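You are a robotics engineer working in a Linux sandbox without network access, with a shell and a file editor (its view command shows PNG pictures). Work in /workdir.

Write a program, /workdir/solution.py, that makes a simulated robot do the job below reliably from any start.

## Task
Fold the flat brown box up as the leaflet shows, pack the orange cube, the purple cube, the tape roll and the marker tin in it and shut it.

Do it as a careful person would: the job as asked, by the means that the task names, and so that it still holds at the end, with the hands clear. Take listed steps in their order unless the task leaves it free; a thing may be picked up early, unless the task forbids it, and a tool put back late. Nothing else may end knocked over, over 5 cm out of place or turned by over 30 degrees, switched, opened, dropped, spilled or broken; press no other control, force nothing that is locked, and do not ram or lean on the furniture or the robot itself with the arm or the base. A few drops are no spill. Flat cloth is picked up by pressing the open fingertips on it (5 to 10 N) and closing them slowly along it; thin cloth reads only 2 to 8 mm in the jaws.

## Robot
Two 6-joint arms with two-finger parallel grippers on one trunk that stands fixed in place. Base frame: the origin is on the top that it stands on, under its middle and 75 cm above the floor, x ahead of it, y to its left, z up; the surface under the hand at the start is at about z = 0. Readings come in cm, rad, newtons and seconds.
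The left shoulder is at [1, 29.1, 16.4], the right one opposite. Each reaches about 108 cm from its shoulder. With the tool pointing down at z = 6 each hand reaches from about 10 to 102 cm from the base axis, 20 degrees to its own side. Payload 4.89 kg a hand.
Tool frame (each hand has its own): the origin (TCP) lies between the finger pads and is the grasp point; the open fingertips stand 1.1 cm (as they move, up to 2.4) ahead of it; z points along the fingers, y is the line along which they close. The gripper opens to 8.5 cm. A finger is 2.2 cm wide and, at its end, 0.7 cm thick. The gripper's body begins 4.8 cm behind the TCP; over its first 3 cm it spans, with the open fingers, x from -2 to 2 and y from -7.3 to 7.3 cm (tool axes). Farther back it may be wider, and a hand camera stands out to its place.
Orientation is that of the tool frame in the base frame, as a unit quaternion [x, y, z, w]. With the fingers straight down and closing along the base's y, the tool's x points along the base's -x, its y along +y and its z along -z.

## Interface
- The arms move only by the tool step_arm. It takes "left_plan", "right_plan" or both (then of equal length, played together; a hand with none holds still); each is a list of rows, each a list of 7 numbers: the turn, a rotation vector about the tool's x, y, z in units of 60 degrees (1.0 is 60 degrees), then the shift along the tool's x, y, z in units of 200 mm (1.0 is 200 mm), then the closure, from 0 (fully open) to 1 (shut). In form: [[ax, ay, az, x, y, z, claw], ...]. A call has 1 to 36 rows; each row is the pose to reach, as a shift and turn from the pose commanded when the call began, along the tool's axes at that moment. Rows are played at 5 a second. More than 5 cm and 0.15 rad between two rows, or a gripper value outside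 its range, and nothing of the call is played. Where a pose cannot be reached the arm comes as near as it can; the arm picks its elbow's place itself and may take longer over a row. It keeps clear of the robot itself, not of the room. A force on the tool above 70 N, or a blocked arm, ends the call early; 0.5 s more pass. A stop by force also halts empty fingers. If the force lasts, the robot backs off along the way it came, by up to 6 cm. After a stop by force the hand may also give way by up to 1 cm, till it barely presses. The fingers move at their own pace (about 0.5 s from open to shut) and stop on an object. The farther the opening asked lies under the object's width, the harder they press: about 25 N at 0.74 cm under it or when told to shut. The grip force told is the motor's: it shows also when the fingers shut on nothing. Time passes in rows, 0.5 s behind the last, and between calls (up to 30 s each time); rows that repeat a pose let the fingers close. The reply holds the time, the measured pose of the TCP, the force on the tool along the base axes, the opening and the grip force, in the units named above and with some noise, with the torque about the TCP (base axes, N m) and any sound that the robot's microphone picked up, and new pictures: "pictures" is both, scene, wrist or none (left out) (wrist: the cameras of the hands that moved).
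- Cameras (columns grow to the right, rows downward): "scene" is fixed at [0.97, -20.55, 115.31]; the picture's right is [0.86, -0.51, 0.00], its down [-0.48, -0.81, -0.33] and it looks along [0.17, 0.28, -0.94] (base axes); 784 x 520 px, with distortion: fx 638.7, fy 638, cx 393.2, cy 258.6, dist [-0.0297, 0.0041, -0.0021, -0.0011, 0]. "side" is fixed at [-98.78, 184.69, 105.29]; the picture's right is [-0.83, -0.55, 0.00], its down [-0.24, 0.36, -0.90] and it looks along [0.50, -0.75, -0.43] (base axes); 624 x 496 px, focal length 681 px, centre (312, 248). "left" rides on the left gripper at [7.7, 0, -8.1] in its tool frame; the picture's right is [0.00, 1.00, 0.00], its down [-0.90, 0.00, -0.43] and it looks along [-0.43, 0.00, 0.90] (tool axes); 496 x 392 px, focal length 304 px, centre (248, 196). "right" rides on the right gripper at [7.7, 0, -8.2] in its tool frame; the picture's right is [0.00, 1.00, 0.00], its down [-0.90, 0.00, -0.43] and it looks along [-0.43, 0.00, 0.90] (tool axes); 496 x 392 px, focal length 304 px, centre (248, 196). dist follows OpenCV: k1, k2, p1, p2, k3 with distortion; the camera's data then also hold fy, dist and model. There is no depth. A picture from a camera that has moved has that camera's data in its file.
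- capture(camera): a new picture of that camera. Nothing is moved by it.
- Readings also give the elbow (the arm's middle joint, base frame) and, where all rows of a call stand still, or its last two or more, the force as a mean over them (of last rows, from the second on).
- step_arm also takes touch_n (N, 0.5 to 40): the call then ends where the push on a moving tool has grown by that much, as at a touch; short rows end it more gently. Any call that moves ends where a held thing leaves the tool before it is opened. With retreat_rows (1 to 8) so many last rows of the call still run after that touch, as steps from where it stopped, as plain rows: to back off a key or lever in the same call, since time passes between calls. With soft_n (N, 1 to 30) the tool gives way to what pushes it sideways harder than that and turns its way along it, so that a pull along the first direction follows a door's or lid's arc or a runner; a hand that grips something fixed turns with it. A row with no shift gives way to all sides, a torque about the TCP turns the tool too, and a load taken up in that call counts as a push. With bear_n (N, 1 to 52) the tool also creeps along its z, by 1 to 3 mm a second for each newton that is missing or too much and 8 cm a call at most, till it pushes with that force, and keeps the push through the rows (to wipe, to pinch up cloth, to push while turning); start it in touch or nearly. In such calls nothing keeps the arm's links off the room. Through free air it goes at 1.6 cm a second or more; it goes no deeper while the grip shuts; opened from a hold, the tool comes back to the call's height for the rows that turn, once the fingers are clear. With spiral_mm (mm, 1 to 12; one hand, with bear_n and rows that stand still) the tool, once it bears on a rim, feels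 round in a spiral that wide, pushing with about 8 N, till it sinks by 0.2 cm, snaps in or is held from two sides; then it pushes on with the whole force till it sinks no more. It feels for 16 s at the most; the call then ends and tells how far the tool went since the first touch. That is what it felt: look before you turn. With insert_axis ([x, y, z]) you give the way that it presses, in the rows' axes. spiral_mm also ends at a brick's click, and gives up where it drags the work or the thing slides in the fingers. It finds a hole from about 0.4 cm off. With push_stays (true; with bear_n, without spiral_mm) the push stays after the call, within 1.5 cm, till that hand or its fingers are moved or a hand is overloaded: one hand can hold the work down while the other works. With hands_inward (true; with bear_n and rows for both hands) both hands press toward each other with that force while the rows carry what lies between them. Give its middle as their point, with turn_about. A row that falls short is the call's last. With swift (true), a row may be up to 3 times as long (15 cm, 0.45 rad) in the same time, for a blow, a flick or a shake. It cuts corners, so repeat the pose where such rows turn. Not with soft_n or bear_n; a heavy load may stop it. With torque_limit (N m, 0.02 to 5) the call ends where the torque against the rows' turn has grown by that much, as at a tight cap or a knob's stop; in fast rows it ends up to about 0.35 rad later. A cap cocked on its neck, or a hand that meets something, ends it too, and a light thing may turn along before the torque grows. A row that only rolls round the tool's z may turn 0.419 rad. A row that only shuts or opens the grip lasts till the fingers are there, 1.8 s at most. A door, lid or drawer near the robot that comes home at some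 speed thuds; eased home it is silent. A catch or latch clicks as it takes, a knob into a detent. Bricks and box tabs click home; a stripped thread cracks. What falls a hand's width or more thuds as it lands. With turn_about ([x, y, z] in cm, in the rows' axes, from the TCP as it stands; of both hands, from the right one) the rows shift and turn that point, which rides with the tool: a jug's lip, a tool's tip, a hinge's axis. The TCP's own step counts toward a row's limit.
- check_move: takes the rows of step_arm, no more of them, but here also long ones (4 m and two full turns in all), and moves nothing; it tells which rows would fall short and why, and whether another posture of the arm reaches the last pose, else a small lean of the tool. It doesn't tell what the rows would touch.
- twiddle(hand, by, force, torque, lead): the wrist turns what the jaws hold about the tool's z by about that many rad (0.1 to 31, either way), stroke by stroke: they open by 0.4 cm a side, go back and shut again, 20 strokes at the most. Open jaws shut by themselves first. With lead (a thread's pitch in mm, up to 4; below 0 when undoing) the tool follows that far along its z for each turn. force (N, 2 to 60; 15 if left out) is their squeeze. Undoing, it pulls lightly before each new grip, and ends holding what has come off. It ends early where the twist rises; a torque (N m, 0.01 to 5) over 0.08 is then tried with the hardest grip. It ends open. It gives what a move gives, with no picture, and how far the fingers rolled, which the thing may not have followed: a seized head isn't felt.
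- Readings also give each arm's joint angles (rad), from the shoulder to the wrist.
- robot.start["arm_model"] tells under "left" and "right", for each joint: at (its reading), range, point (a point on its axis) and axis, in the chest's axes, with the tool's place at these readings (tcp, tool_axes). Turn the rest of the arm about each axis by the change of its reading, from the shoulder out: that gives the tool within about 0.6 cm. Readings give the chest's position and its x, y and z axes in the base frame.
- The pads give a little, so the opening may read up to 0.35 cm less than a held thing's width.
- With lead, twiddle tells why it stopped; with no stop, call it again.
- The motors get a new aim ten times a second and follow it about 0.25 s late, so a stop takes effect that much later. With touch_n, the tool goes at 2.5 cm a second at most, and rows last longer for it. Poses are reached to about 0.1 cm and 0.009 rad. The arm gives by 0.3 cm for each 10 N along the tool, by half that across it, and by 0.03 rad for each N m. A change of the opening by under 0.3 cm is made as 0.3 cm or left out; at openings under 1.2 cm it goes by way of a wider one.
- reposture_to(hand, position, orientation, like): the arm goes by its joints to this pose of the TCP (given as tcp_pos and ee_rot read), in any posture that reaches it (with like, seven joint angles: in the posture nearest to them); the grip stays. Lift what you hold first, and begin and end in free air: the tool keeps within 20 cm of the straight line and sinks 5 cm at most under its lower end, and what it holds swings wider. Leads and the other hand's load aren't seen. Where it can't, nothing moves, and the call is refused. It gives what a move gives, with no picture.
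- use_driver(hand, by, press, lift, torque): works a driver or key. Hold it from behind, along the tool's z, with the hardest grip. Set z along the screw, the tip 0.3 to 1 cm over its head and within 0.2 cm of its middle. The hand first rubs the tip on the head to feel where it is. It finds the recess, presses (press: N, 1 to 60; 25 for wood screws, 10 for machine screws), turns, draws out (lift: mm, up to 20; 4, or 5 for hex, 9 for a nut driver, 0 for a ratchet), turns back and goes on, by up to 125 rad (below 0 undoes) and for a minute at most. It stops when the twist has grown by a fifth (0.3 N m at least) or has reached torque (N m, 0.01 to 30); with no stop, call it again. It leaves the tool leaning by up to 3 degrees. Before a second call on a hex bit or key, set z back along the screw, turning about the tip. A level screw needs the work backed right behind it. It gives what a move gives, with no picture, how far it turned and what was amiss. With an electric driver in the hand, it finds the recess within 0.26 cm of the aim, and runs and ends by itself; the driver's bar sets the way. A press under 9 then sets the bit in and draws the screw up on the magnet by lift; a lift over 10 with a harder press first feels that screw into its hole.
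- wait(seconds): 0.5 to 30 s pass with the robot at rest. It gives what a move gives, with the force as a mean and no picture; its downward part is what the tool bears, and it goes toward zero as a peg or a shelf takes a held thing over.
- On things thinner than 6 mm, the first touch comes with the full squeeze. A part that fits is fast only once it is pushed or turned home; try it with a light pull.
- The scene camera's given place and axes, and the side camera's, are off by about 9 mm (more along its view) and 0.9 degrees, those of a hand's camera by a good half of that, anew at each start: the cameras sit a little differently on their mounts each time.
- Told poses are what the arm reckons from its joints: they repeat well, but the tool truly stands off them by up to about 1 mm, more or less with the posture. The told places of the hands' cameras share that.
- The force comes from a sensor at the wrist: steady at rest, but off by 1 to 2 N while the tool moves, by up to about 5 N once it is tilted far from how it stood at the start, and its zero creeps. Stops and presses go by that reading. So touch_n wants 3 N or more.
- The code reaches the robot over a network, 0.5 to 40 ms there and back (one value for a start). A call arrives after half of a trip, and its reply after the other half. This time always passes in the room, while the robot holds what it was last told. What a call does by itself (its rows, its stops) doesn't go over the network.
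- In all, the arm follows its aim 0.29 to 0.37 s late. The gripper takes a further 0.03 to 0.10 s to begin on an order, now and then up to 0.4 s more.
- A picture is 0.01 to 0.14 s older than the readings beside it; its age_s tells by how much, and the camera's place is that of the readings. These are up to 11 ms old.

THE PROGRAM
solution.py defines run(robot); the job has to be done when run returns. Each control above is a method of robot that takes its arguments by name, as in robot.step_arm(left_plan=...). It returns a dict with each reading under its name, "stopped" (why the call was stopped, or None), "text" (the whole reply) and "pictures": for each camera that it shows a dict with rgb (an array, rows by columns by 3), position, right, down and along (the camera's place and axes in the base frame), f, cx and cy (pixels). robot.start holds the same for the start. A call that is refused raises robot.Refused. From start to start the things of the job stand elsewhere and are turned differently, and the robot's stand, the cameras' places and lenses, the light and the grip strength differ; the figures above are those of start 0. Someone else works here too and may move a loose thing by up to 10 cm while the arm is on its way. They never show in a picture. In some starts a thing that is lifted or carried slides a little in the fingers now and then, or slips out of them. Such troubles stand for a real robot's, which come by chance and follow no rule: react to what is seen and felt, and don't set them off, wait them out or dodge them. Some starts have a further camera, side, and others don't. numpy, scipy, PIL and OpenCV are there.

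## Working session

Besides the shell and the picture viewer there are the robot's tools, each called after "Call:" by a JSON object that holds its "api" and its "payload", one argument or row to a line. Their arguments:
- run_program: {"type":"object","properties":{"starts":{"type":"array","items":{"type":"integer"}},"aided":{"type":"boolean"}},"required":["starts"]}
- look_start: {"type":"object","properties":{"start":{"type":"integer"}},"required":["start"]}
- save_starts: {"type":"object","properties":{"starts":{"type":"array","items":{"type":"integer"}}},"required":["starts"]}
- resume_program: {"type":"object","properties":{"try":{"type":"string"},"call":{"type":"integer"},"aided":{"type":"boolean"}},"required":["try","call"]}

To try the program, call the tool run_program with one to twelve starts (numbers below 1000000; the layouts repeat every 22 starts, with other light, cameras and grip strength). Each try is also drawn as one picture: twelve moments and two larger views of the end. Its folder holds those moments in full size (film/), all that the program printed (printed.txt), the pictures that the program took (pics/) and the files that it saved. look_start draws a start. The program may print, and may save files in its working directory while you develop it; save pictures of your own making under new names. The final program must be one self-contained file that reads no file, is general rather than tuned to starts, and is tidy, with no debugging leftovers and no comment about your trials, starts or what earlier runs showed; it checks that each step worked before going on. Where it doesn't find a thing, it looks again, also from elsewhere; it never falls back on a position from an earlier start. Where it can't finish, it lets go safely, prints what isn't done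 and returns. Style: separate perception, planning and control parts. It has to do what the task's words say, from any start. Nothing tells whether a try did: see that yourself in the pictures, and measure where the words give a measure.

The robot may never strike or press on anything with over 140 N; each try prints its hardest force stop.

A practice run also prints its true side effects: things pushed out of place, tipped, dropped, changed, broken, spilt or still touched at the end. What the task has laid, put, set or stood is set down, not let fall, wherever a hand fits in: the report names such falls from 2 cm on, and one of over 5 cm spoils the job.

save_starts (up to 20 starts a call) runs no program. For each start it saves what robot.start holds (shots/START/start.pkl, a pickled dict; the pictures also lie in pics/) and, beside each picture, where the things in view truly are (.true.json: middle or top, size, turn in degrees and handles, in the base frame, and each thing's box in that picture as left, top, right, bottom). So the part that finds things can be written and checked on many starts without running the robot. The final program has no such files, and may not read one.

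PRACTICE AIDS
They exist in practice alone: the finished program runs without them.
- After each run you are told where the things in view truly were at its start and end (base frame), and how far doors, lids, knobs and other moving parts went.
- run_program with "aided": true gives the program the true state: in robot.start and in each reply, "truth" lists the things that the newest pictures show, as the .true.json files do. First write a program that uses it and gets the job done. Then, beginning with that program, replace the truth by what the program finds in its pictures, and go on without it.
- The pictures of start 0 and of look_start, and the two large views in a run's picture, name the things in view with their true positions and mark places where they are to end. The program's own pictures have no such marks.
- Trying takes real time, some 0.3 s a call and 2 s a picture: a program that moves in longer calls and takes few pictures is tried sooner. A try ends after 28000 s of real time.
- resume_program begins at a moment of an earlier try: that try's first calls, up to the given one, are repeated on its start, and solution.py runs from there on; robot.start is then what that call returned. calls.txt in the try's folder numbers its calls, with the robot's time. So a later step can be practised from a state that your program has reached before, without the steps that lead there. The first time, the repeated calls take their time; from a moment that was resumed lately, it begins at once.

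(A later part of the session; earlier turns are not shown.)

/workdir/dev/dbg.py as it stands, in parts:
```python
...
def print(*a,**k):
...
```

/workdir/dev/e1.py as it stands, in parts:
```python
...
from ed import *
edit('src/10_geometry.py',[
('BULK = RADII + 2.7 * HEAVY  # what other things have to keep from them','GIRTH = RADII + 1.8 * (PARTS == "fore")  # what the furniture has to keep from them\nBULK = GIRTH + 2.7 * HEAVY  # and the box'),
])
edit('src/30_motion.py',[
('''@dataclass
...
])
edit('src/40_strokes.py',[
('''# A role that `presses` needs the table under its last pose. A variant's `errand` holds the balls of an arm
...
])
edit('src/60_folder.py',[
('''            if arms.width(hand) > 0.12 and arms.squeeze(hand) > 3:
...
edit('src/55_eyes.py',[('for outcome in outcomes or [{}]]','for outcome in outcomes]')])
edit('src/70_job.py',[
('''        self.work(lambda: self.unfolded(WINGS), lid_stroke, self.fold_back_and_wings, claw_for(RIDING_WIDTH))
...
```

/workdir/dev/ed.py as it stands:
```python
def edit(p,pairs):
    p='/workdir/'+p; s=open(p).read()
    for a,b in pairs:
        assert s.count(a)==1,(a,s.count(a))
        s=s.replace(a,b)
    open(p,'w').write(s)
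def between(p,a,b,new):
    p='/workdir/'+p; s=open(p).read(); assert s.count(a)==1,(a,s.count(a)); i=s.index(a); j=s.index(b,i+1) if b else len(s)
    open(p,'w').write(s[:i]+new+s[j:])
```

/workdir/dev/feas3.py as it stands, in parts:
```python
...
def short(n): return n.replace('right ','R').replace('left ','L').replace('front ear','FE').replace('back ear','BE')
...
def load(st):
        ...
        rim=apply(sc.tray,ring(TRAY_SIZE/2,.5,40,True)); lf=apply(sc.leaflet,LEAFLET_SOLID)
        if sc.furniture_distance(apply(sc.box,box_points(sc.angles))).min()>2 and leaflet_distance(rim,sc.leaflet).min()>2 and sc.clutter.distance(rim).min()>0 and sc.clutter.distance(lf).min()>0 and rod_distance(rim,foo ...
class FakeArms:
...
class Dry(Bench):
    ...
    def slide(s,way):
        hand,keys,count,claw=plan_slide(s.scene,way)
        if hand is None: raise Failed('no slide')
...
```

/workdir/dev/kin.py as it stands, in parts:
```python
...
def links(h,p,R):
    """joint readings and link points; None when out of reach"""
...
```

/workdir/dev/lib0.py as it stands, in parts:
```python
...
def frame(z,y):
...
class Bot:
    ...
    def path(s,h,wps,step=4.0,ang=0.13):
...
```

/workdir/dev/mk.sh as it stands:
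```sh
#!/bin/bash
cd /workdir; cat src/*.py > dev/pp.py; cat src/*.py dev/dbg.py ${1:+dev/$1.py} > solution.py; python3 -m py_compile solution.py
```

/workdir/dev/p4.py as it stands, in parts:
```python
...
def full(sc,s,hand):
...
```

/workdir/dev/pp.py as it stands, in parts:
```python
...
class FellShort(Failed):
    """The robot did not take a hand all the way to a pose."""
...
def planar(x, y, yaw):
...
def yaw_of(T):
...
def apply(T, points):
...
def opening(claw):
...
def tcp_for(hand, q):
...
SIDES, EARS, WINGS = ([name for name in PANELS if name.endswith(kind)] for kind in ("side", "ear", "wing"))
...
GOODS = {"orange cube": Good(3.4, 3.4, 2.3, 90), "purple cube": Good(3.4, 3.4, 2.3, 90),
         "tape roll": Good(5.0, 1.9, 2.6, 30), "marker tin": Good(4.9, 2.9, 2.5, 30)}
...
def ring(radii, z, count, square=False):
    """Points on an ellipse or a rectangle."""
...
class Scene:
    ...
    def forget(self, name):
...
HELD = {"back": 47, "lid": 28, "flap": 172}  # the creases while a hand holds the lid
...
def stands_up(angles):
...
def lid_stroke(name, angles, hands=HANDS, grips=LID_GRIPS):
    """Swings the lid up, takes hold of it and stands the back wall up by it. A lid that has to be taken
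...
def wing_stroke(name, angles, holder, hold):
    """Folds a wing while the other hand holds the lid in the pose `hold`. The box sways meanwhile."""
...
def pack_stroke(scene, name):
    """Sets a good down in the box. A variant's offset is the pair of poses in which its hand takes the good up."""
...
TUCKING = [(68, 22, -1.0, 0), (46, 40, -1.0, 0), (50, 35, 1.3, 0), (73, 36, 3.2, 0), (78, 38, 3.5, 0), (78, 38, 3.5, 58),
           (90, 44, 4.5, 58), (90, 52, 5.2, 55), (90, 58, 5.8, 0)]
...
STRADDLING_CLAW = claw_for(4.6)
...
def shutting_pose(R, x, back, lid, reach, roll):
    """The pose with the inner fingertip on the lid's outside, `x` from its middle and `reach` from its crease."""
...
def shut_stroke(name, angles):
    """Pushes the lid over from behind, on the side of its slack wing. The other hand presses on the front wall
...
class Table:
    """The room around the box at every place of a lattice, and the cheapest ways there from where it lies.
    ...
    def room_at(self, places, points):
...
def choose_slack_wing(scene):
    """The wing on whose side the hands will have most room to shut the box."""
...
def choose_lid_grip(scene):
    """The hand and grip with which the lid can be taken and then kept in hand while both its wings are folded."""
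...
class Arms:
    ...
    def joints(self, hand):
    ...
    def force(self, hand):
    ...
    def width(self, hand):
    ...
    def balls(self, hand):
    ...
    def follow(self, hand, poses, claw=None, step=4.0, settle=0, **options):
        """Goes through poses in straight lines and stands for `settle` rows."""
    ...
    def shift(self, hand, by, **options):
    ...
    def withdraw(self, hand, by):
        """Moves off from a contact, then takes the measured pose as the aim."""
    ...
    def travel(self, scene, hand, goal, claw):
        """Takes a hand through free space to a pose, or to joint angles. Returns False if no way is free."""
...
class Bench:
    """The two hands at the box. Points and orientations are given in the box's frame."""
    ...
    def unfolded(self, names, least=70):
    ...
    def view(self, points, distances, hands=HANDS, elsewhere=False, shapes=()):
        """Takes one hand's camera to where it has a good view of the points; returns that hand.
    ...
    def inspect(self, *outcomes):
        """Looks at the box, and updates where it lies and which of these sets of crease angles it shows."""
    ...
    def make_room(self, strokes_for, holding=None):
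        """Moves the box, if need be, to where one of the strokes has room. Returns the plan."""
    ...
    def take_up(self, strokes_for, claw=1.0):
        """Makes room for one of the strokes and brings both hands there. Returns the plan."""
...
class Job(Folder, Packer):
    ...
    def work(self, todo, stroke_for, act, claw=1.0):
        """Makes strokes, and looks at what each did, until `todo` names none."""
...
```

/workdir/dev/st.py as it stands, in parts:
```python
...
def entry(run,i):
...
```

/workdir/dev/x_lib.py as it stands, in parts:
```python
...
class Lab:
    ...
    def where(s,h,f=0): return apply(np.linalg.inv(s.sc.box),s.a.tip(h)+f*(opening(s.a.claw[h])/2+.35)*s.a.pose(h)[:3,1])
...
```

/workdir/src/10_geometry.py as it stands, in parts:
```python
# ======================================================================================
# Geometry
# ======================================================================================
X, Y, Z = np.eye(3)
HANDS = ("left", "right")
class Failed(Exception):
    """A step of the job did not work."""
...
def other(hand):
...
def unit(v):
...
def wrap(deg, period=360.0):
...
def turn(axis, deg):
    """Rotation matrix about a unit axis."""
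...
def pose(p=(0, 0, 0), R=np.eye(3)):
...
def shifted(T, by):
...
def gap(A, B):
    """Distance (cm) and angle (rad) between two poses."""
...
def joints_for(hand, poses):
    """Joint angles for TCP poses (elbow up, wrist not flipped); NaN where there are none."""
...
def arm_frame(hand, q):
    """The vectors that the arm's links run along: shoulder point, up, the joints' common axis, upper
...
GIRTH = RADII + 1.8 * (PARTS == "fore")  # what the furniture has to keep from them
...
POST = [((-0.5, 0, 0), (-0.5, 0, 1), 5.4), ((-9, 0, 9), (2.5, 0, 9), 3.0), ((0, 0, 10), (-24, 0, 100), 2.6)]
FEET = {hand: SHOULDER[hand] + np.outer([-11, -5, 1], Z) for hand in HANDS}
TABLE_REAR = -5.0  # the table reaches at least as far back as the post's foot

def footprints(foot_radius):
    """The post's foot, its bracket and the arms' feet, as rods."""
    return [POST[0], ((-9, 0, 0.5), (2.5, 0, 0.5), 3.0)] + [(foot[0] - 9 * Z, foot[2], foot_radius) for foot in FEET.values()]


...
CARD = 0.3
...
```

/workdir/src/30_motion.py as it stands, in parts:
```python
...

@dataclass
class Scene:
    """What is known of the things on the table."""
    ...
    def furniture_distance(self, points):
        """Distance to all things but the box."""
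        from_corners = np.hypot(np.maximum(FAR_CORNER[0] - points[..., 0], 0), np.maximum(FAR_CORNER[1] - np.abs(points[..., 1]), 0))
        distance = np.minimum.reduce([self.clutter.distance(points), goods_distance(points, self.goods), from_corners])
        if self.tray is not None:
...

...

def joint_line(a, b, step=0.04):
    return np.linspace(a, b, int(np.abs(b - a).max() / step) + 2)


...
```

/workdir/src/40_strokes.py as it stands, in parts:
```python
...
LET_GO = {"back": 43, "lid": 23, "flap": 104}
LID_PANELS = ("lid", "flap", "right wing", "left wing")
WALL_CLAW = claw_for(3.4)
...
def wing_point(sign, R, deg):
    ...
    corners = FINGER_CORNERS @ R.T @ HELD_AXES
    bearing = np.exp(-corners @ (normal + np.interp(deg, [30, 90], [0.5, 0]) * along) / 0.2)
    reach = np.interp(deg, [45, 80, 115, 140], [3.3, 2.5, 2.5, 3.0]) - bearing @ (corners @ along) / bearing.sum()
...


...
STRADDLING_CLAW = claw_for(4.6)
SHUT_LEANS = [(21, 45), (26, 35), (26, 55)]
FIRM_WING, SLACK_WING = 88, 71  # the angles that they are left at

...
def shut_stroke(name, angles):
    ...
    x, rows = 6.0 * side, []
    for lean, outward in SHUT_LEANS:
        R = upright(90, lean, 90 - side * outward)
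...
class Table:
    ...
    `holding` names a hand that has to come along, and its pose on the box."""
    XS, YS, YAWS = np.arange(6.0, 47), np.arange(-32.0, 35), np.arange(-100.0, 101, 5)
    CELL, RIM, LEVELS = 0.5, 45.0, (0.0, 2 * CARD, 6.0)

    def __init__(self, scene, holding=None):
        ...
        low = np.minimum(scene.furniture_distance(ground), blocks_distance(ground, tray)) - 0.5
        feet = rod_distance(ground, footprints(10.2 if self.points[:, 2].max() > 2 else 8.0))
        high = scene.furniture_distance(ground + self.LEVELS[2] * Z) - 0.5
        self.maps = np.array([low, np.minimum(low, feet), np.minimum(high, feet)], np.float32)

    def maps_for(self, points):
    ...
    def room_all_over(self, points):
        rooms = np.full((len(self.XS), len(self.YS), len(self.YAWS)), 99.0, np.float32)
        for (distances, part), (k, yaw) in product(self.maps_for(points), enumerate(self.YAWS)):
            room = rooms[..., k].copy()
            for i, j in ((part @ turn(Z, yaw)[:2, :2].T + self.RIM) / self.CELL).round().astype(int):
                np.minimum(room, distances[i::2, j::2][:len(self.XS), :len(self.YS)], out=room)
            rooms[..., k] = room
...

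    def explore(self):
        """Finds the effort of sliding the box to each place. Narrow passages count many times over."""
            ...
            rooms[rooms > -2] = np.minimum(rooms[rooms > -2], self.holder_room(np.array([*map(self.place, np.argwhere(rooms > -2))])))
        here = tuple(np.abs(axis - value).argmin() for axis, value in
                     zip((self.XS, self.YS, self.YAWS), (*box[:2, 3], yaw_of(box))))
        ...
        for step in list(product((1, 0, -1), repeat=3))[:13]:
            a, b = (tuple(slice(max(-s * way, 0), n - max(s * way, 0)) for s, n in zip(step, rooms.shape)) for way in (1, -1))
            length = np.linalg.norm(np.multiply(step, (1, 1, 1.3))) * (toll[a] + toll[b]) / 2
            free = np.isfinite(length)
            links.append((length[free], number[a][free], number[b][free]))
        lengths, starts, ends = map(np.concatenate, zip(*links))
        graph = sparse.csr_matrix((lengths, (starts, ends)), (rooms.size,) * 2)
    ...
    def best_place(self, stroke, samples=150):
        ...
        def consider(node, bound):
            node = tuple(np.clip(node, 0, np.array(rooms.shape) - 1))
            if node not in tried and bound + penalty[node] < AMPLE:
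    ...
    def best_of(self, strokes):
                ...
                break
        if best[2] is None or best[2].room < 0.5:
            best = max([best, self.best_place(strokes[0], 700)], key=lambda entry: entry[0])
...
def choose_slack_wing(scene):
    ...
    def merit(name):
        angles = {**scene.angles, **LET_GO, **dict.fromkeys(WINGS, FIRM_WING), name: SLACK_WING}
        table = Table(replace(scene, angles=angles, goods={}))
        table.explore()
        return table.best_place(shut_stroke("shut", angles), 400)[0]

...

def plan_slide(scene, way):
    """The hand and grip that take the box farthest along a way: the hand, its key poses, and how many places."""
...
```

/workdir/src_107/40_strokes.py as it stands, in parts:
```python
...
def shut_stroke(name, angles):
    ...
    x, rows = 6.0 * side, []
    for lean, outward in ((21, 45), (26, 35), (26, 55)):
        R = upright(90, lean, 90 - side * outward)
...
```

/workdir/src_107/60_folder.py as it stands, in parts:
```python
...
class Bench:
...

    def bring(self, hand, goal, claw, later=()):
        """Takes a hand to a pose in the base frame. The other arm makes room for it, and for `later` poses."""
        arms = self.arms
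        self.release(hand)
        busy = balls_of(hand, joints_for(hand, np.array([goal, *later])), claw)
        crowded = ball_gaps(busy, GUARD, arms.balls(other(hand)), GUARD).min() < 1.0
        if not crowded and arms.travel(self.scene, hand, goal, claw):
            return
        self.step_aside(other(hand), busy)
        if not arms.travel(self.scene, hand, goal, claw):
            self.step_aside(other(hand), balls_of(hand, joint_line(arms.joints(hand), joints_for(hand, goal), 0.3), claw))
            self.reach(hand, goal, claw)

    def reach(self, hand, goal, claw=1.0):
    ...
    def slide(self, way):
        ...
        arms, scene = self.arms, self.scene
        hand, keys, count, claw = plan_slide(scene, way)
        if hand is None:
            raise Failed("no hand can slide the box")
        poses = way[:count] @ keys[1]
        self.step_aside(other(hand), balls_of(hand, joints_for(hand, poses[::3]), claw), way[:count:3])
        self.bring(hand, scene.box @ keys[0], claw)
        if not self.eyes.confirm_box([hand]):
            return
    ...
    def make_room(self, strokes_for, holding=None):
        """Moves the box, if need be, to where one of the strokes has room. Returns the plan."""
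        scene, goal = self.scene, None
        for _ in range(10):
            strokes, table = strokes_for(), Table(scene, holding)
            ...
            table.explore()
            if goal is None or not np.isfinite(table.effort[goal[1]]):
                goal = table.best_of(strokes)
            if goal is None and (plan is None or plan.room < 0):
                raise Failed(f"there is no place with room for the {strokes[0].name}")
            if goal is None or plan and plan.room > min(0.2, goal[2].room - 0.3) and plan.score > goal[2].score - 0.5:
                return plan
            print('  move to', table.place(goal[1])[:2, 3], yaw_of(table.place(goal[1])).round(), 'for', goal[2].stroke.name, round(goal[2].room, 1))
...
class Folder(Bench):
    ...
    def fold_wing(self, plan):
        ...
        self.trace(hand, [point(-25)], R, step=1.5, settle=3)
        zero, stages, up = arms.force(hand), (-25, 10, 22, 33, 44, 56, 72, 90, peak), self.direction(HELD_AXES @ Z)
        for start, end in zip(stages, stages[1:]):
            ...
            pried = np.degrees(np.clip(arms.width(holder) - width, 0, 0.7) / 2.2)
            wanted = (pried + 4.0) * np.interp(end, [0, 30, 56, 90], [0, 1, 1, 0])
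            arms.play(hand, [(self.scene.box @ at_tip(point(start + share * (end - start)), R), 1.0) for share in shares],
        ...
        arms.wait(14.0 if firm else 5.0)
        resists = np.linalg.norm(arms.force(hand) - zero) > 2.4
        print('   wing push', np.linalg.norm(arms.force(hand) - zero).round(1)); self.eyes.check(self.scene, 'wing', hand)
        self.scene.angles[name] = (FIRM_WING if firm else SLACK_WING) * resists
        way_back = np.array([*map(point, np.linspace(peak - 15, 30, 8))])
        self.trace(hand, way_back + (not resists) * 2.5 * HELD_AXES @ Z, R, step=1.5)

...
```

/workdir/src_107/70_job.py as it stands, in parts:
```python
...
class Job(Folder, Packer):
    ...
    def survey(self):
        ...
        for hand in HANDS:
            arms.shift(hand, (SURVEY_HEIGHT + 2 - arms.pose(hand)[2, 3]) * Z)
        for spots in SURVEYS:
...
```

```bash
cd /workdir; python3 - <<'E'
import sys; sys.path.insert(0,'dev')
from ed import *
edit('src/40_strokes.py',[
('for lean, outward in SHUT_LEANS:','for lean, outward in ((21, 45), (26, 35), (26, 55)):'),('SHUT_LEANS = [(21, 45), (26, 35), (26, 55)]\n',''),
('np.arange(-100.0, 101, 5)\n    CELL, RIM, LEVELS = 0.5, 45.0, (0.0, 2 * CARD, 6.0)','np.arange(-180.0, 180, 5)\n    CELL, RIM, LEVELS = 0.5, 45.0, (0.0, 2 * CARD, 6.0, 13.0)'),
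('''        feet = rod_distance(ground, footprints(10.2 if self.points[:, 2].max() > 2 else 8.0))
        high = scene.furniture_distance(ground + self.LEVELS[2] * Z) - 0.5
        self.maps = np.array([low, np.minimum(low, feet), np.minimum(high, feet)], np.float32)
''','''        feet = rod_distance(ground, arm_feet(10.2 if self.points[:, 2].max() > 2 else 8.0))
        post = rod_distance(ground, POST_FOOTPRINT), rod_distance(ground + self.LEVELS[3] * Z, POST[2:]) - 0.5
        high, top = (scene.furniture_distance(ground + level * Z) - 0.5 for level in self.LEVELS[2:])
        layers = [[low], [low, feet, post[0]], [high, feet, post[0]], [top, feet, post[1]]]
        self.maps = np.array([np.min(layer, 0) for layer in layers], np.float32)
'''),
('here = tuple(np.abs(axis - value).argmin()','here = tuple(np.abs(wrap(axis - value)).argmin()'),
('''            a, b = (tuple(slice(max(-s * way, 0), n - max(s * way, 0)) for s, n in zip(step, rooms.shape)) for way in (1, -1))
            length = np.linalg.norm(np.multiply(step, (1, 1, 1.3))) * (toll[a] + toll[b]) / 2
            free = np.isfinite(length)
            links.append((length[free], number[a][free], number[b][free]))
''','''            a, b = (tuple(slice(max(-s, 0), n - max(s, 0)) for s, n in zip(way, rooms.shape[:2]))
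                    for way in (step, np.negative(step)))
            start, end = number[a].ravel(), np.roll(number[b], -step[2], 2).ravel()
            length = np.linalg.norm(np.multiply(step, (1, 1, 1.3))) * (toll.flat[start] + toll.flat[end]) / 2
            free = np.isfinite(length)
            links.append((length[free], start[free], end[free]))
'''),
('node = tuple(np.clip(node, 0, np.array(rooms.shape) - 1))','node = (*np.clip(node[:2], 0, np.array(rooms.shape[:2]) - 1), node[2] % len(self.YAWS))'),
('if best[2] is None or best[2].room < 0.5:','if best[2] is None or best[2].room < 1.0:'),
('''        angles = {**scene.angles, **LET_GO, **dict.fromkeys(WINGS, FIRM_WING), name: SLACK_WING}''','''        angles = {**scene.angles, **LET_GO, **SAGGED, **dict.fromkeys(WINGS, FIRM_WING), name: SLACK_WING}'''),
('''LID_PANELS = (''','''SAGGED = {"back": 41, "lid": 18}  # some minutes later
LID_PANELS = ('''),
('"shut", angles), 400)[0]','"shut", angles), 700)[0]'),
])
between('src/40_strokes.py','def plan_slide(scene, way):','\n\n# ======================================================================================\n# Planning: where to look from','''def plan_slides(scene, way):
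    """The grips that take the box farthest along a way, best first, and the same for half as far.
    Each is a hand, its key poses, its claw, and the number of places."""
    role, tall, best = sliding_role(scene.angles), tall_blocks([scene.angles]), {}
    for hand in HANDS:
        alive, rooms, last = np.arange(len(role.poses)), np.minimum(role.rooms, AMPLE), None
        for count, place in enumerate(way, 1):
            poses = place @ role.poses[alive]
            room = arm_room(scene, hand, poses, role.claw, [(place @ T, half) for T, half in tall])[0].min(1)
            roll = joints_for(hand, poses[:, 1])[:, 5]
            good = (room > 0.5) & (np.abs(roll - (roll if last is None else last)) < 1)
            alive, rooms, last = alive[good], np.minimum(rooms, room)[good], roll[good]
            if not len(alive):
                break
            scores = 0.25 * count + 2.0 * (count == len(way)) + rooms - role.costs[alive]
            if count > 1 and scores.max() > best.get(hand, [-99.0])[0]:
                best[hand] = scores.max(), hand, role.poses[alive[scores.argmax()]], count
    ranked = sorted(best.values(), key=lambda entry: -entry[0])
    return [(hand, keys, role.claw, max(count // parts, 2)) for parts in (1, 2) for _, hand, keys, count in ranked]
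''')
edit('src/10_geometry.py',[('''def footprints(foot_radius):
    """The post's foot, its bracket and the arms' feet, as rods."""
    return [POST[0], ((-9, 0, 0.5), (2.5, 0, 0.5), 3.0)] + [(foot[0] - 9 * Z, foot[2], foot_radius) for foot in FEET.values()]
''','''def arm_feet(radius):
    return [(foot[0] - 9 * Z, foot[2], radius) for foot in FEET.values()]
'''),('''FEET = {hand''','''POST_FOOTPRINT = [POST[0], ((-9, 0, 0.5), (2.5, 0, 0.5), 3.0)]
FEET = {hand''')])
edit('src/60_folder.py',[
('''    def bring(self, hand, goal, claw, later=()):
        """Takes a hand to a pose in the base frame. The other arm makes room for it, and for `later` poses."""
        arms = self.arms
        self.release(hand)
        busy = balls_of(hand, joints_for(hand, np.array([goal, *later])), claw)
        crowded = ball_gaps(busy, GUARD, arms.balls(other(hand)), GUARD).min() < 1.0
        if not crowded and arms.travel(self.scene, hand, goal, claw):
            return
        self.step_aside(other(hand), busy)
        if not arms.travel(self.scene, hand, goal, claw):
            self.step_aside(other(hand), balls_of(hand, joint_line(arms.joints(hand), joints_for(hand, goal), 0.3), claw))
            self.reach(hand, goal, claw)
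''','''    def bring(self, hand, goal, claw, later=(), places=()):
        """Takes a hand to a pose in the base frame. The other arm makes room for it, for its `later` poses,
        and for the box in the `places` that it is to pass."""
        arms = self.arms
        self.release(hand)
        busy = balls_of(hand, joints_for(hand, np.array([goal, *later])), claw)
        crowded = len(places) or ball_gaps(busy, GUARD, arms.balls(other(hand)), GUARD).min() < 1.0
        if not crowded and arms.travel(self.scene, hand, goal, claw):
            return
        self.step_aside(other(hand), busy, places)
        if not arms.travel(self.scene, hand, goal, claw):
            passing = balls_of(hand, joint_line(arms.joints(hand), joints_for(hand, goal), 0.3), claw)
            self.step_aside(other(hand), np.concatenate([busy, passing]), places)
            self.reach(hand, goal, claw)
'''),
('''        hand, keys, count, claw = plan_slide(scene, way)
        if hand is None:
            raise Failed("no hand can slide the box")
        poses = way[:count] @ keys[1]
        self.step_aside(other(hand), balls_of(hand, joints_for(hand, poses[::3]), claw), way[:count:3])
        self.bring(hand, scene.box @ keys[0], claw)
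''','''        for hand, keys, claw, count in plan_slides(scene, way):
            poses = way[:count] @ keys[1]
            with suppress(Failed):
                self.bring(hand, scene.box @ keys[0], claw, poses[::-3], way[:count][::-2])
                break
        else:
            raise Failed("no hand can slide the box")
'''),
('''        scene, goal = self.scene, None
        for _ in range(10):''','''        scene, goal = self.scene, None
        for attempt in range(10):'''),
('''            if goal is None or not np.isfinite(table.effort[goal[1]]):
                goal = table.best_of(strokes)''','''            if goal is None or not np.isfinite(table.effort[goal[1]]) or table.is_near(goal[1]):
                goal = table.best_of(strokes)'''),
('''            if goal is None or plan and plan.room > min(0.2, goal[2].room - 0.3) and plan.score > goal[2].score - 0.5:
                return plan''','''            if goal is None or plan and plan.room > min(0.2, goal[2].room - 0.3) and plan.score > goal[2].score - 0.5 - attempt / 10:
                return plan'''),
# wings
('''        zero, stages, up = arms.force(hand), (-25, 10, 22, 33, 44, 56, 72, 90, peak), self.direction(HELD_AXES @ Z)''',
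 '''        zero, stages, up = arms.force(hand), (-25, 10, 22, 33, 44, 56, 72, 90, 108, peak), self.direction(HELD_AXES @ Z)'''),
('''            wanted = (pried + 4.0) * np.interp(end, [0, 30, 56, 90], [0, 1, 1, 0])''',
 '''            wanted = np.interp(end, [0, 30, 56, 90], [0, pried + 4.0, pried + 4.0, 0.5 * pried])'''),
('''        resists = np.linalg.norm(arms.force(hand) - zero) > 2.4
''','''        folded = np.linalg.norm(arms.force(hand) - zero) > 2.4 and arms.width(holder) < width + 0.25
'''),('SLACK_WING) * resists','SLACK_WING) * folded'),('(not resists) * 2.5','(not folded) * 2.5'),
])
edit('src/40_strokes.py',[('''    def explore(self):''','''    def is_near(self, node):
        distance, angle = gap(self.scene.box, self.place(node))
        return distance + 15 * angle < 1.5

    def explore(self):'''),
('np.interp(deg, [30, 90], [0.5, 0]) * along','np.interp(deg, [30, 90], [0.5, 0.25]) * along')])
edit('src/30_motion.py',[('''@dataclass
class Scene:''','''def corner_distance(points):
    return np.linalg.norm(np.maximum(FAR_CORNER - np.stack([points[..., 0], np.abs(points[..., 1])], -1), 0), axis=-1)


@dataclass
class Scene:'''),('''        from_corners = np.hypot(np.maximum(FAR_CORNER[0] - points[..., 0], 0), np.maximum(FAR_CORNER[1] - np.abs(points[..., 1]), 0))
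''',''),('self.goods), from_corners])','self.goods), corner_distance(points)])'),
('''def joint_line(''','''def way_up(hand, start, height):
    """The poses by which a hand rises from its start. Near a far corner it first draws back toward its shoulder."""
    outward = unit(arm_frame(hand, joints_for(hand, start))[4] * [1, 1, 0])
    for back in range(0, 26, 2):
        way = shifted([start] * 2, [-back * outward, -back * outward + (height - start[2, 3]) * Z])
        if (corner_distance(balls_of(hand, joints_for(hand, way), 0.0)) - GIRTH).min() > 1.0:
            break
    return way


def joint_line(''')])
edit('src/70_job.py',[('arms.shift(hand, (SURVEY_HEIGHT + 2 - arms.pose(hand)[2, 3]) * Z)','arms.follow(hand, way_up(hand, arms.pose(hand), SURVEY_HEIGHT + 2), step=2.0)')])
E
sed -i 's/footprints(8)/arm_feet(8)+POST_FOOTPRINT/; s/hand,keys,count,claw=plan_slide(s.scene,way)/hand,keys,claw,count=(plan_slides(s.scene,way)+[[None]*4])[0]/' dev/feas3.py
bash dev/mk.sh; (OMP_NUM_THREADS=1 python3 dev/feas4.py 0 1 2 3 4 5 6 7 8 9 > /tmp/a.txt &  OMP_NUM_THREADS=1 python3 dev/feas4.py 10 11 12 13 14 15 16 17 18 19 >/tmp/b.txt; wait); cat /tmp/a.txt /tmp/b.txt
```

```text
0 from 18,18,85 Rwing: r room 1.5 score 0.9 tot 0.5 at 19,17,-125 3s | Lwing: r room 1.5 score 0.9 tot 0.6 at 25,11,160 4s
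1 from 18,18,85 Rwing: r room 1.5 score 0.9 tot 0.4 at 17,13,-105 3s | Lwing: r room 1.4 score 1.1 tot 0.8 at 21,13,165 2s
2 from 18,18,85 Rwing: r room 1.5 score 0.9 tot 0.5 at 21,14,-130 4s | Lwing: r room 1.5 score 1.2 tot 0.9 at 24,13,-170 3s
3 from 17,-10,-10 Rwing: l room 1.5 score 0.9 tot 0.8 at 18,-6,0 1s | Lwing: r room 1.5 score 1.2 tot 0.5 at 19,11,170 2s
4 from 18,18,85 Rwing: r room 1.5 score 0.9 tot 0.5 at 16,18,-125 3s | Lwing: r room 1.4 score 1.1 tot 0.3 at 22,14,165 2s
5 from 18,17,80 Rwing: r room 1.5 score 0.9 tot 0.4 at 18,18,-120 3s | Lwing: r room 1.5 score 1.2 tot 0.9 at 24,13,-170 3s
6 from 18,18,85 Rwing: r room 1.5 score 0.9 tot 0.4 at 17,17,-110 3s | Lwing: r room 1.5 score 1.2 tot 1.0 at 24,19,155 4s
7 from 17,-14,105 Rwing: l room 1.5 score 0.9 tot 0.2 at 16,-7,-10 2s | Lwing: r room 1.5 score 0.9 tot 0.3 at 19,7,170 2s
8 from 18,18,85 Rwing: r room 1.5 score 0.9 tot 0.5 at 16,17,-130 3s | Lwing: r room 1.5 score 1.2 tot 0.9 at 20,11,-180 3s
9 from 17,18,85 Rwing: r room 1.2 score 0.4 tot -0.1 at 12,17,-130 1s | Lwing: r room 0.8 score 0.5 tot -0.1 at 18,10,170 2s
10 from 18,18,85 Rwing: r room 1.5 score 0.9 tot 0.5 at 18,16,-130 3s | Lwing: r room 1.5 score 1.2 tot 0.9 at 19,11,170 3s
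11 from 20,-10,10 Rwing: l room 1.5 score 1.2 tot 1.1 at 22,-13,10 3s | Lwing: l room 1.5 score 0.9 tot 0.7 at 21,-4,-45 2s
12 from 18,18,85 Rwing: r room 1.5 score 0.9 tot 0.4 at 20,16,-115 3s | Lwing: r room 1.5 score 1.2 tot 0.8 at 27,21,130 4s
13 from 18,18,85 Rwing: r room 1.5 score 0.9 tot 0.5 at 17,17,-125 3s | Lwing: r room 1.5 score 1.2 tot 0.9 at 21,11,-180 2s
14 from 18,16,80 Rwing: r room 1.5 score 0.9 tot 0.4 at 17,18,-125 3s | Lwing: r room 1.5 score 1.2 tot 0.9 at 21,12,-170 3s
15 from 16,16,75 Rwing: r room 0.6 score -0.2 tot -1.1 at 11,17,-125 2s | Lwing: l room 0.3 score -0.3 tot -1.1 at 16,20,80 2s
16 from 18,18,85 Rwing: r room 1.5 score 0.9 tot 0.4 at 18,12,-110 3s | Lwing: r room 1.5 score 1.2 tot 0.9 at 20,11,-175 2s
17 from 20,-10,10 Rwing: l room 1.5 score 1.2 tot 1.1 at 20,-11,0 2s | Lwing: r room 1.5 score 1.2 tot 0.6 at 24,15,165 3s
18 from 18,18,85 Rwing: r room 1.5 score 0.9 tot 0.5 at 19,18,-120 4s | Lwing: r room 1.5 score 1.2 tot 0.9 at 28,21,170 2s
19 from 18,18,85 Rwing: r room 1.5 score 0.9 tot 0.4 at 16,18,-120 3s | Lwing: r room 1.4 score 1.1 tot 0.9 at 22,12,-180 2s
```

```bash
cd /workdir; sed -n 40,80p dev/feas3.py; cat > dev/kin.py <<'E'
"""kinematic dry run of the whole job, with both arms' routes"""
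import sys; sys.path.insert(0,'/workdir/dev')
from feas3 import *
import pp,pickle
class Kin(Arms):
    def __init__(s,q):
        s.q=dict(q); s.aim={h:tcp_for(h,q[h]) for h in HANDS}; s.claw=dict.fromkeys(HANDS,0.); s.pressing=dict.fromkeys(HANDS,0.); s.carrying=dict.fromkeys(HANDS,False); s.reply={'time_s':0}; s.held=dict.fromkeys(HANDS,.3); s.clicks=0
    def pose(s,h): return tcp_for(h,s.q[h])
    def joints(s,h): return s.q[h].copy()
    def force(s,h): return np.zeros(3)
    def width(s,h): return max(opening(s.claw[h]),s.held[h])
    def squeeze(s,h): return 0
    def play(s,h,rows,partner=(),**o):
        if rows:
            q=joints_for(h,rows[-1][0])
            if not np.isfinite(q).all(): raise FellShort('ik')
            s.aim[h],s.claw[h]=rows[-1]; s.q[h]=q; s.pressing[h]=0
        return False
    def feel(s,*a,**k): return True
    def wait(s,t): pass
class NoEyes:
    def look(s,h): return None
    def confirm_box(s,h): return True
    def find_box(s,*a): return True
class Dry2(Job):
    def slide(s,way):
        Bench.slide(s,way); r=Table(s.scene); s.note('>',f'~{r.room_at(way,r.points).min():.1f}')
    def tow(s,*a): Bench.tow(s,*a); s.note('tow')
    def note(s,tag,x=''): s.out.append(f'{tag}({s.scene.box[0,3]:.0f},{s.scene.box[1,3]:.0f},{yaw_of(s.scene.box):.0f}){x}')
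    def did(s,p): s.out.append(f'{short(p.stroke.name)}:{p.hand[0]}{p.room:.1f}')
    def goto(s,h,T,claw=1.): s.arms.follow(h,[s.scene.box@T],claw)
    def do(s,strokes_for,claw=1.):
        for k in range(3):
            try: p=s.take_up(strokes_for,claw); s.did(p); return p
            except Failed as e:
                s.out.append(f'!!{e}'); s.inspect()
        raise Failed('gave up')
def body(j):
    sc=j.scene; A=sc.angles
    for names,fn,val in ((SIDES,flap_stroke,None),(EARS,ear_stroke,None),(['inner'],flap_stroke,dict(front=47,rim=2,inner=23)),(['roll'],roll_stroke,dict(front=90,rim=90,inner=90)),(['flap'],flap_stroke,dict(flap=60))):
        todo=list(names)
        while todo:
            p=j.do(lambda:[fn(n,A) for n in todo]); todo.remove(p.stroke.name); A.update(val or {p.stroke.name:84})
            if p.stroke.name=='roll': j.goto(p.hand,p.work[-1],.9); j.reach(other(p.hand),sc.box@p.helps[1][0]); j.arms.shift(p.hand,9*Z)
            j.inspect()
def lid(j):
    sc=j.scene; A=sc.angles
    sc.slack_wing=choose_slack_wing(sc); j.out.append('slack='+short(sc.slack_wing)); chosen=choose_lid_grip(sc)
    for k in range(3):
        if not j.unfolded(WINGS,45): return
        p=j.do(lambda:[lid_stroke(n,A,*([] if stands_up(A) else chosen)) for n in j.unfolded(WINGS,45)],.25)
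        j.goto(p.hand,p.work[-1]); A.update(HELD)
        try:
            while j.unfolded(WINGS,45):
                strokes=[wing_stroke(n,A,p.hand,p.work[-1]) for n in j.unfolded(WINGS,45)]
                w=j.make_room(lambda:strokes,(p.hand,p.work[-1])); j.reach(other(p.hand),sc.box@w.helps[0][0]); j.did(w); j.goto(other(p.hand),w.helps[0][1])
                A[w.stroke.name]=SLACK_WING if w.stroke.name==sc.slack_wing else FIRM_WING
        except Failed as e: j.out.append(f'!!{e}')
        A.update(LET_GO); j.arms.claw[p.hand]=.2; j.arms.withdraw(p.hand,7*Z); j.inspect()
    raise Failed('wings')
def rest(j):
    sc=j.scene; A=sc.angles
    for name in [n for n in GOODS if n in sc.goods]:
        for k in range(3):
            try:
                p=j.make_room(lambda:[pack_stroke(sc,name)]); j.bring(p.hand,p.offset[0],.3,sc.box@p.work); T=sc.goods[name]; sc.forget(name)
                j.arms.carrying[p.hand]=True; j.arms.held[p.hand]=GOODS[name].width
                try: j.bring(p.hand,sc.box@p.work[0],1.)
                except Failed: sc.goods[name]=T; raise
                finally: j.arms.carrying[p.hand]=False; j.arms.held[p.hand]=.3; j.arms.claw[p.hand]=.4
                sc.packed[name]=planar(*apply(p.work[1],[0,0,1])[:2],0); j.did(p); break
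            except Failed as e: j.out.append(f'!!{e}')
    A.update(back=42,lid=19); j.view(apply(sc.box,ring(9.,2.,12,True)),(28,36))
    p=j.do(lambda:[shut_stroke('shut',A)],STRADDLING_CLAW)
    j.goto(p.hand,shutting_pose(p.work[0][:3,:3],p.offset,*TUCKING[-1]),STRADDLING_CLAW); A.update(back=87,lid=60); j.reach(other(p.hand),sc.box@p.helps[1][0])
def go(st,stages):
    t0=time.time(); f=f'/tmp/kin_{st}_{stages[0]}.pkl'
    if stages[0]=='body': sc=load(st); q={h:np.array([-.6,-.3,1.75,1.45,np.pi/2,0]) for h in HANDS}
    else: sc,q=pickle.load(open(f,'rb'))
    j=Dry2(Kin(q),sc,NoEyes()); j.out=[]
    with contextlib.redirect_stdout(io.StringIO()):
        try:
            for s in stages:
                pickle.dump((sc,j.arms.q),open(f'/tmp/kin_{st}_{s}.pkl','wb')); globals()[s](j); j.out.append('|')
        except Failed as e: j.out.append(f'FAILED {e}')
    print(st,*j.out,f'{time.time()-t0:.0f}s',flush=True)
if __name__=='__main__':
    for st in sys.argv[2:]: go(int(st),sys.argv[1].split(','))
E
(OMP_NUM_THREADS=1 python3 dev/kin.py body,lid,rest 9 4 > /tmp/a.txt 2>&1 &  OMP_NUM_THREADS=1 python3 dev/kin.py body,lid,rest 15 10 >/tmp/b.txt 2>&1; wait); cat /tmp/a.txt /tmp/b.txt
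```

```text
    def inspect(s,*a): pass
def dry(st,LATE=None):
    sc=load(st); A=sc.angles; D=Dry(FakeArms,sc,None); D.out=[]; t0=time.time()
    def go(f,*a):
        with contextlib.redirect_stdout(io.StringIO()): p=D.make_room(f,*a)
        D.out.append(f'{short(p.stroke.name)[:6]}:{p.hand[0]}{p.room:.1f}'+('!!' if p.room<.8 else '')); return p
    try:
        if LATE: A.update(dict.fromkeys(SIDES+EARS,84),front=90,inner=90,rim=90,flap=62); sc.box=planar(*LATE)
        while (t:=[n for n in ('right side','left side') if A[n]<70]): A[go(lambda:[flap_stroke(n,A) for n in t]).stroke.name]=84
        while (t:=[n for n in PANELS if 'ear' in n and A[n]<70]): A[go(lambda:[ear_stroke(n,A) for n in t]).stroke.name]=84
        if not LATE:
          go(lambda:[flap_stroke('inner',A)]); A.update(front=47,inner=23)
          go(lambda:[roll_stroke('roll',A)]); A.update(front=90,inner=90,rim=90)
          go(lambda:[flap_stroke('flap',A)]); A['flap']=62
        sc.slack_wing=choose_slack_wing(sc); D.out.append('SLACK-'+short(sc.slack_wing)); t1=time.time()
        buf=io.StringIO()
        with contextlib.redirect_stdout(buf): chosen=choose_lid_grip(sc)
        D.out.append('{'+' '.join(buf.getvalue().split())+f' {time.time()-t1:.0f}s'+'}')
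        for _ in range(3):
            if not (t:=[n for n in WINGS if A[n]<70]): break
            p=go(lambda:[lid_stroke(n,A,*([] if stands_up(A) else chosen)) for n in t]); D.out[-1]='LID-'+D.out[-1]; A.update(HELD); H=(p.hand,p.work[-1])
            try:
                while (t:=[n for n in WINGS if A[n]<70]): n=go(lambda:[wing_stroke(n,A,*H) for n in t],H).stroke.name; A[n]=71 if n==sc.slack_wing else 88
            except Failed: D.out.append('REGRIP')
            A.update(LET_GO)
        while sc.goods:
            n=next(n for n in GOODS if n in sc.goods); p=go(lambda:[pack_stroke(sc,n)]); del sc.goods[n]; sc.packed[n]=pose([*apply(p.work[1],[0,0,1.5])[:2],CARD])
        go(lambda:[shut_stroke('shut',A)])
    except Failed as e: D.out.append('FAILED '+str(e))
    print(st,D.moves,f'{time.time()-t0:.0f}s',' '.join(D.out),flush=True)
if __name__=='__main__':
    for st in map(int,sys.argv[1:]): dry(st)
9 Rside:r3.0 >(19,16,0)~0.5 Lside:l1.7 >(12,17,20)~0.5 RFE:r2.7 >(16,12,5)~1.4 RBE:l3.0 >(8,17,80)~1.4 LFE:r3.0 >(6,17,65)~2.2 LBE:l3.0 inner:r2.8 >(13,17,85)~2.5 roll:l2.9 >(16,13,70)~2.6 flap:l3.0 | slack=Lwing >(6,15,75)~0.8 Rwing:l1.0 tow(12,18,-85) Rwing:l2.4 tow(16,20,175) Lwing:l2.2 | orange cube:l2.5 purple cube:r2.4 tape roll:l2.4 marker tin:r2.0 >(18,9,170)~0.4 shut:r1.1 | 101s
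4 Rside:r2.2 >(14,19,20)~0.6 Lside:l1.7 RFE:r2.3 >(17,22,30)~0.6 LFE:r2.3 >(11,14,-15)~0.2 RBE:l2.8 >(11,17,65)~0.2 LBE:l3.0 inner:r3.0 >(16,14,75)~1.7 roll:l3.0 flap:l3.0 | slack=Rwing >(6,15,75)~0.8 Rwing:l1.0 tow(20,21,115) Lwing:l2.3 tow(17,16,-95) Rwing:l2.4 | orange cube:l2.5 purple cube:l2.5 tape roll:l2.3 marker tin:r2.0 >(15,18,-120)~1.6 shut:r1.4 | 115s
15 Rside:r2.0 >(6,17,75)~0.5 >(6,17,81)~0.8 >(6,17,84)~0.8 >(6,17,88)~0.8 !!no hand can slide the box !!no hand can slide the box !!no hand can slide the box FAILED gave up 125s
10 Rside:r2.6 >(17,19,30)~2.0 Lside:l2.7 RFE:r3.0 LFE:r3.0 >(13,15,130)~1.2 RBE:l3.0 >(12,14,55)~1.4 LBE:l2.9 inner:r3.0 roll:l3.0 flap:l2.0 | slack=Lwing >(6,15,75)~0.8 Rwing:l1.0 tow(21,23,115) Lwing:l2.3 tow(17,17,-140) Rwing:l2.4 | orange cube:l2.5 purple cube:l2.4 tape roll:r1.4 marker tin:l2.5 >(19,10,175)~2.9 shut:r1.5 | 77s
```

```bash
cd /workdir; python3 - <<'E'
import sys; sys.path.insert(0,'dev')
from ed import *
edit('src/40_strokes.py',[
('''        rooms = np.full((len(self.XS), len(self.YS), len(self.YAWS)), 99.0, np.float32)
        for (distances, part), (k, yaw) in product(self.maps_for(points), enumerate(self.YAWS)):
            room = rooms[..., k].copy()
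            for i, j in ((part @ turn(Z, yaw)[:2, :2].T + self.RIM) / self.CELL).round().astype(int):
''','''        """The room at every place. While its lid lies flat, the box is not turned right round."""
        allowed = stands_up(self.scene.angles) | (np.abs(self.YAWS) <= max(100, abs(yaw_of(self.scene.box)) + 5))
        rooms = np.tile(np.where(allowed, 99, -99).astype(np.float32), (len(self.XS), len(self.YS), 1))
        for (distances, part), k in product(self.maps_for(points), np.flatnonzero(allowed)):
            room = rooms[..., k].copy()
            for i, j in ((part @ turn(Z, self.YAWS[k])[:2, :2].T + self.RIM) / self.CELL).round().astype(int):
''')])
edit('dev/kin.py',[("Bench.tow(s,*a); s.note('tow')","Bench.tow(s,*a); r=Table(s.scene); s.note('tow',f'~{r.room_at(a[0],r.points).min():.1f}/{Table(s.scene,a[1:]).holder_room(a[0]).min():.1f}')")])
E
bash dev/mk.sh; (OMP_NUM_THREADS=1 python3 dev/kin.py body,lid,rest 9 1 > /tmp/a.txt 2>&1 &  OMP_NUM_THREADS=1 python3 dev/kin.py body,lid,rest 15 3 >/tmp/b.txt 2>&1; wait); cat /tmp/a.txt /tmp/b.txt
```

```text
9 Rside:r3.0 >(19,16,0)~0.5 Lside:l1.7 >(12,17,20)~0.5 RFE:r2.7 >(16,12,5)~1.4 RBE:l3.0 >(8,17,85)~1.4 LFE:r3.0 >(7,17,65)~1.9 LBE:l3.0 inner:r1.9 >(12,14,65)~2.2 roll:r3.0 flap:l1.7 | slack=Lwing >(6,15,75)~0.8 Rwing:l1.0 tow(12,18,-85)~0.8/0.7 Rwing:l2.4 tow(16,20,175)~1.1/6.4 Lwing:l2.2 | orange cube:l2.5 purple cube:r2.4 tape roll:l2.4 marker tin:r2.0 >(18,9,170)~0.4 shut:r1.1 | 95s
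1 >(14,17,0)~3.4 Rside:r3.0 >(17,17,20)~2.6 Lside:l2.7 RFE:r3.0 >(19,15,5)~1.9 RBE:l3.0 >(18,19,25)~1.9 LFE:r3.0 >(11,15,55)~2.1 LBE:l3.0 inner:r3.0 roll:r2.9 >(21,11,70)~2.1 flap:l3.0 | slack=Lwing >(6,15,75)~0.8 Rwing:l1.0 tow(19,22,125)~0.8/1.0 Lwing:l2.3 tow(17,14,-145)~1.4/1.8 Rwing:l2.4 | orange cube:r2.5 purple cube:l2.6 tape roll:l2.3 marker tin:l2.3 >(22,12,-180)~3.3 shut:r1.5 | 89s
15 Rside:r2.0 >(9,20,80)~0.4 Lside:r1.6 LFE:r3.0 LBE:l2.8 >(6,16,55)~0.4 RFE:r3.0 >(6,17,74)~0.9 >(6,18,100)~1.2 RBE:l2.9 inner:r2.4 >(11,14,60)~1.2 roll:r3.0 flap:l1.8 | slack=Lwing >(6,15,75)~0.8 Rwing:l1.0 tow(12,17,-100)~0.4/1.0 Rwing:l2.4 tow(16,20,170)~0.6/5.1 Lwing:l1.5 | orange cube:l2.5 purple cube:r2.4 tape roll:l2.4 marker tin:r1.8 >(17,10,170)~-0.2 shut:r0.6 | 107s
3 Rside:l2.7 >(13,18,75)~1.1 Lside:r2.3 LFE:r3.0 RFE:r2.8 LBE:l1.3 >(14,12,100)~0.9 >(14,11,105)~0.8 RBE:l3.0 inner:r3.0 roll:r3.0 >(29,18,95)~1.0 flap:l3.0 | slack=Lwing >(15,-8,-15)~1.2 Rwing:l1.3 Lwing:l1.6 Rwing:l1.9 | orange cube:r2.2 purple cube:r2.2 tape roll:r2.4 marker tin:r2.5 >(21,13,165)~1.2 shut:r1.4 | 120s
```

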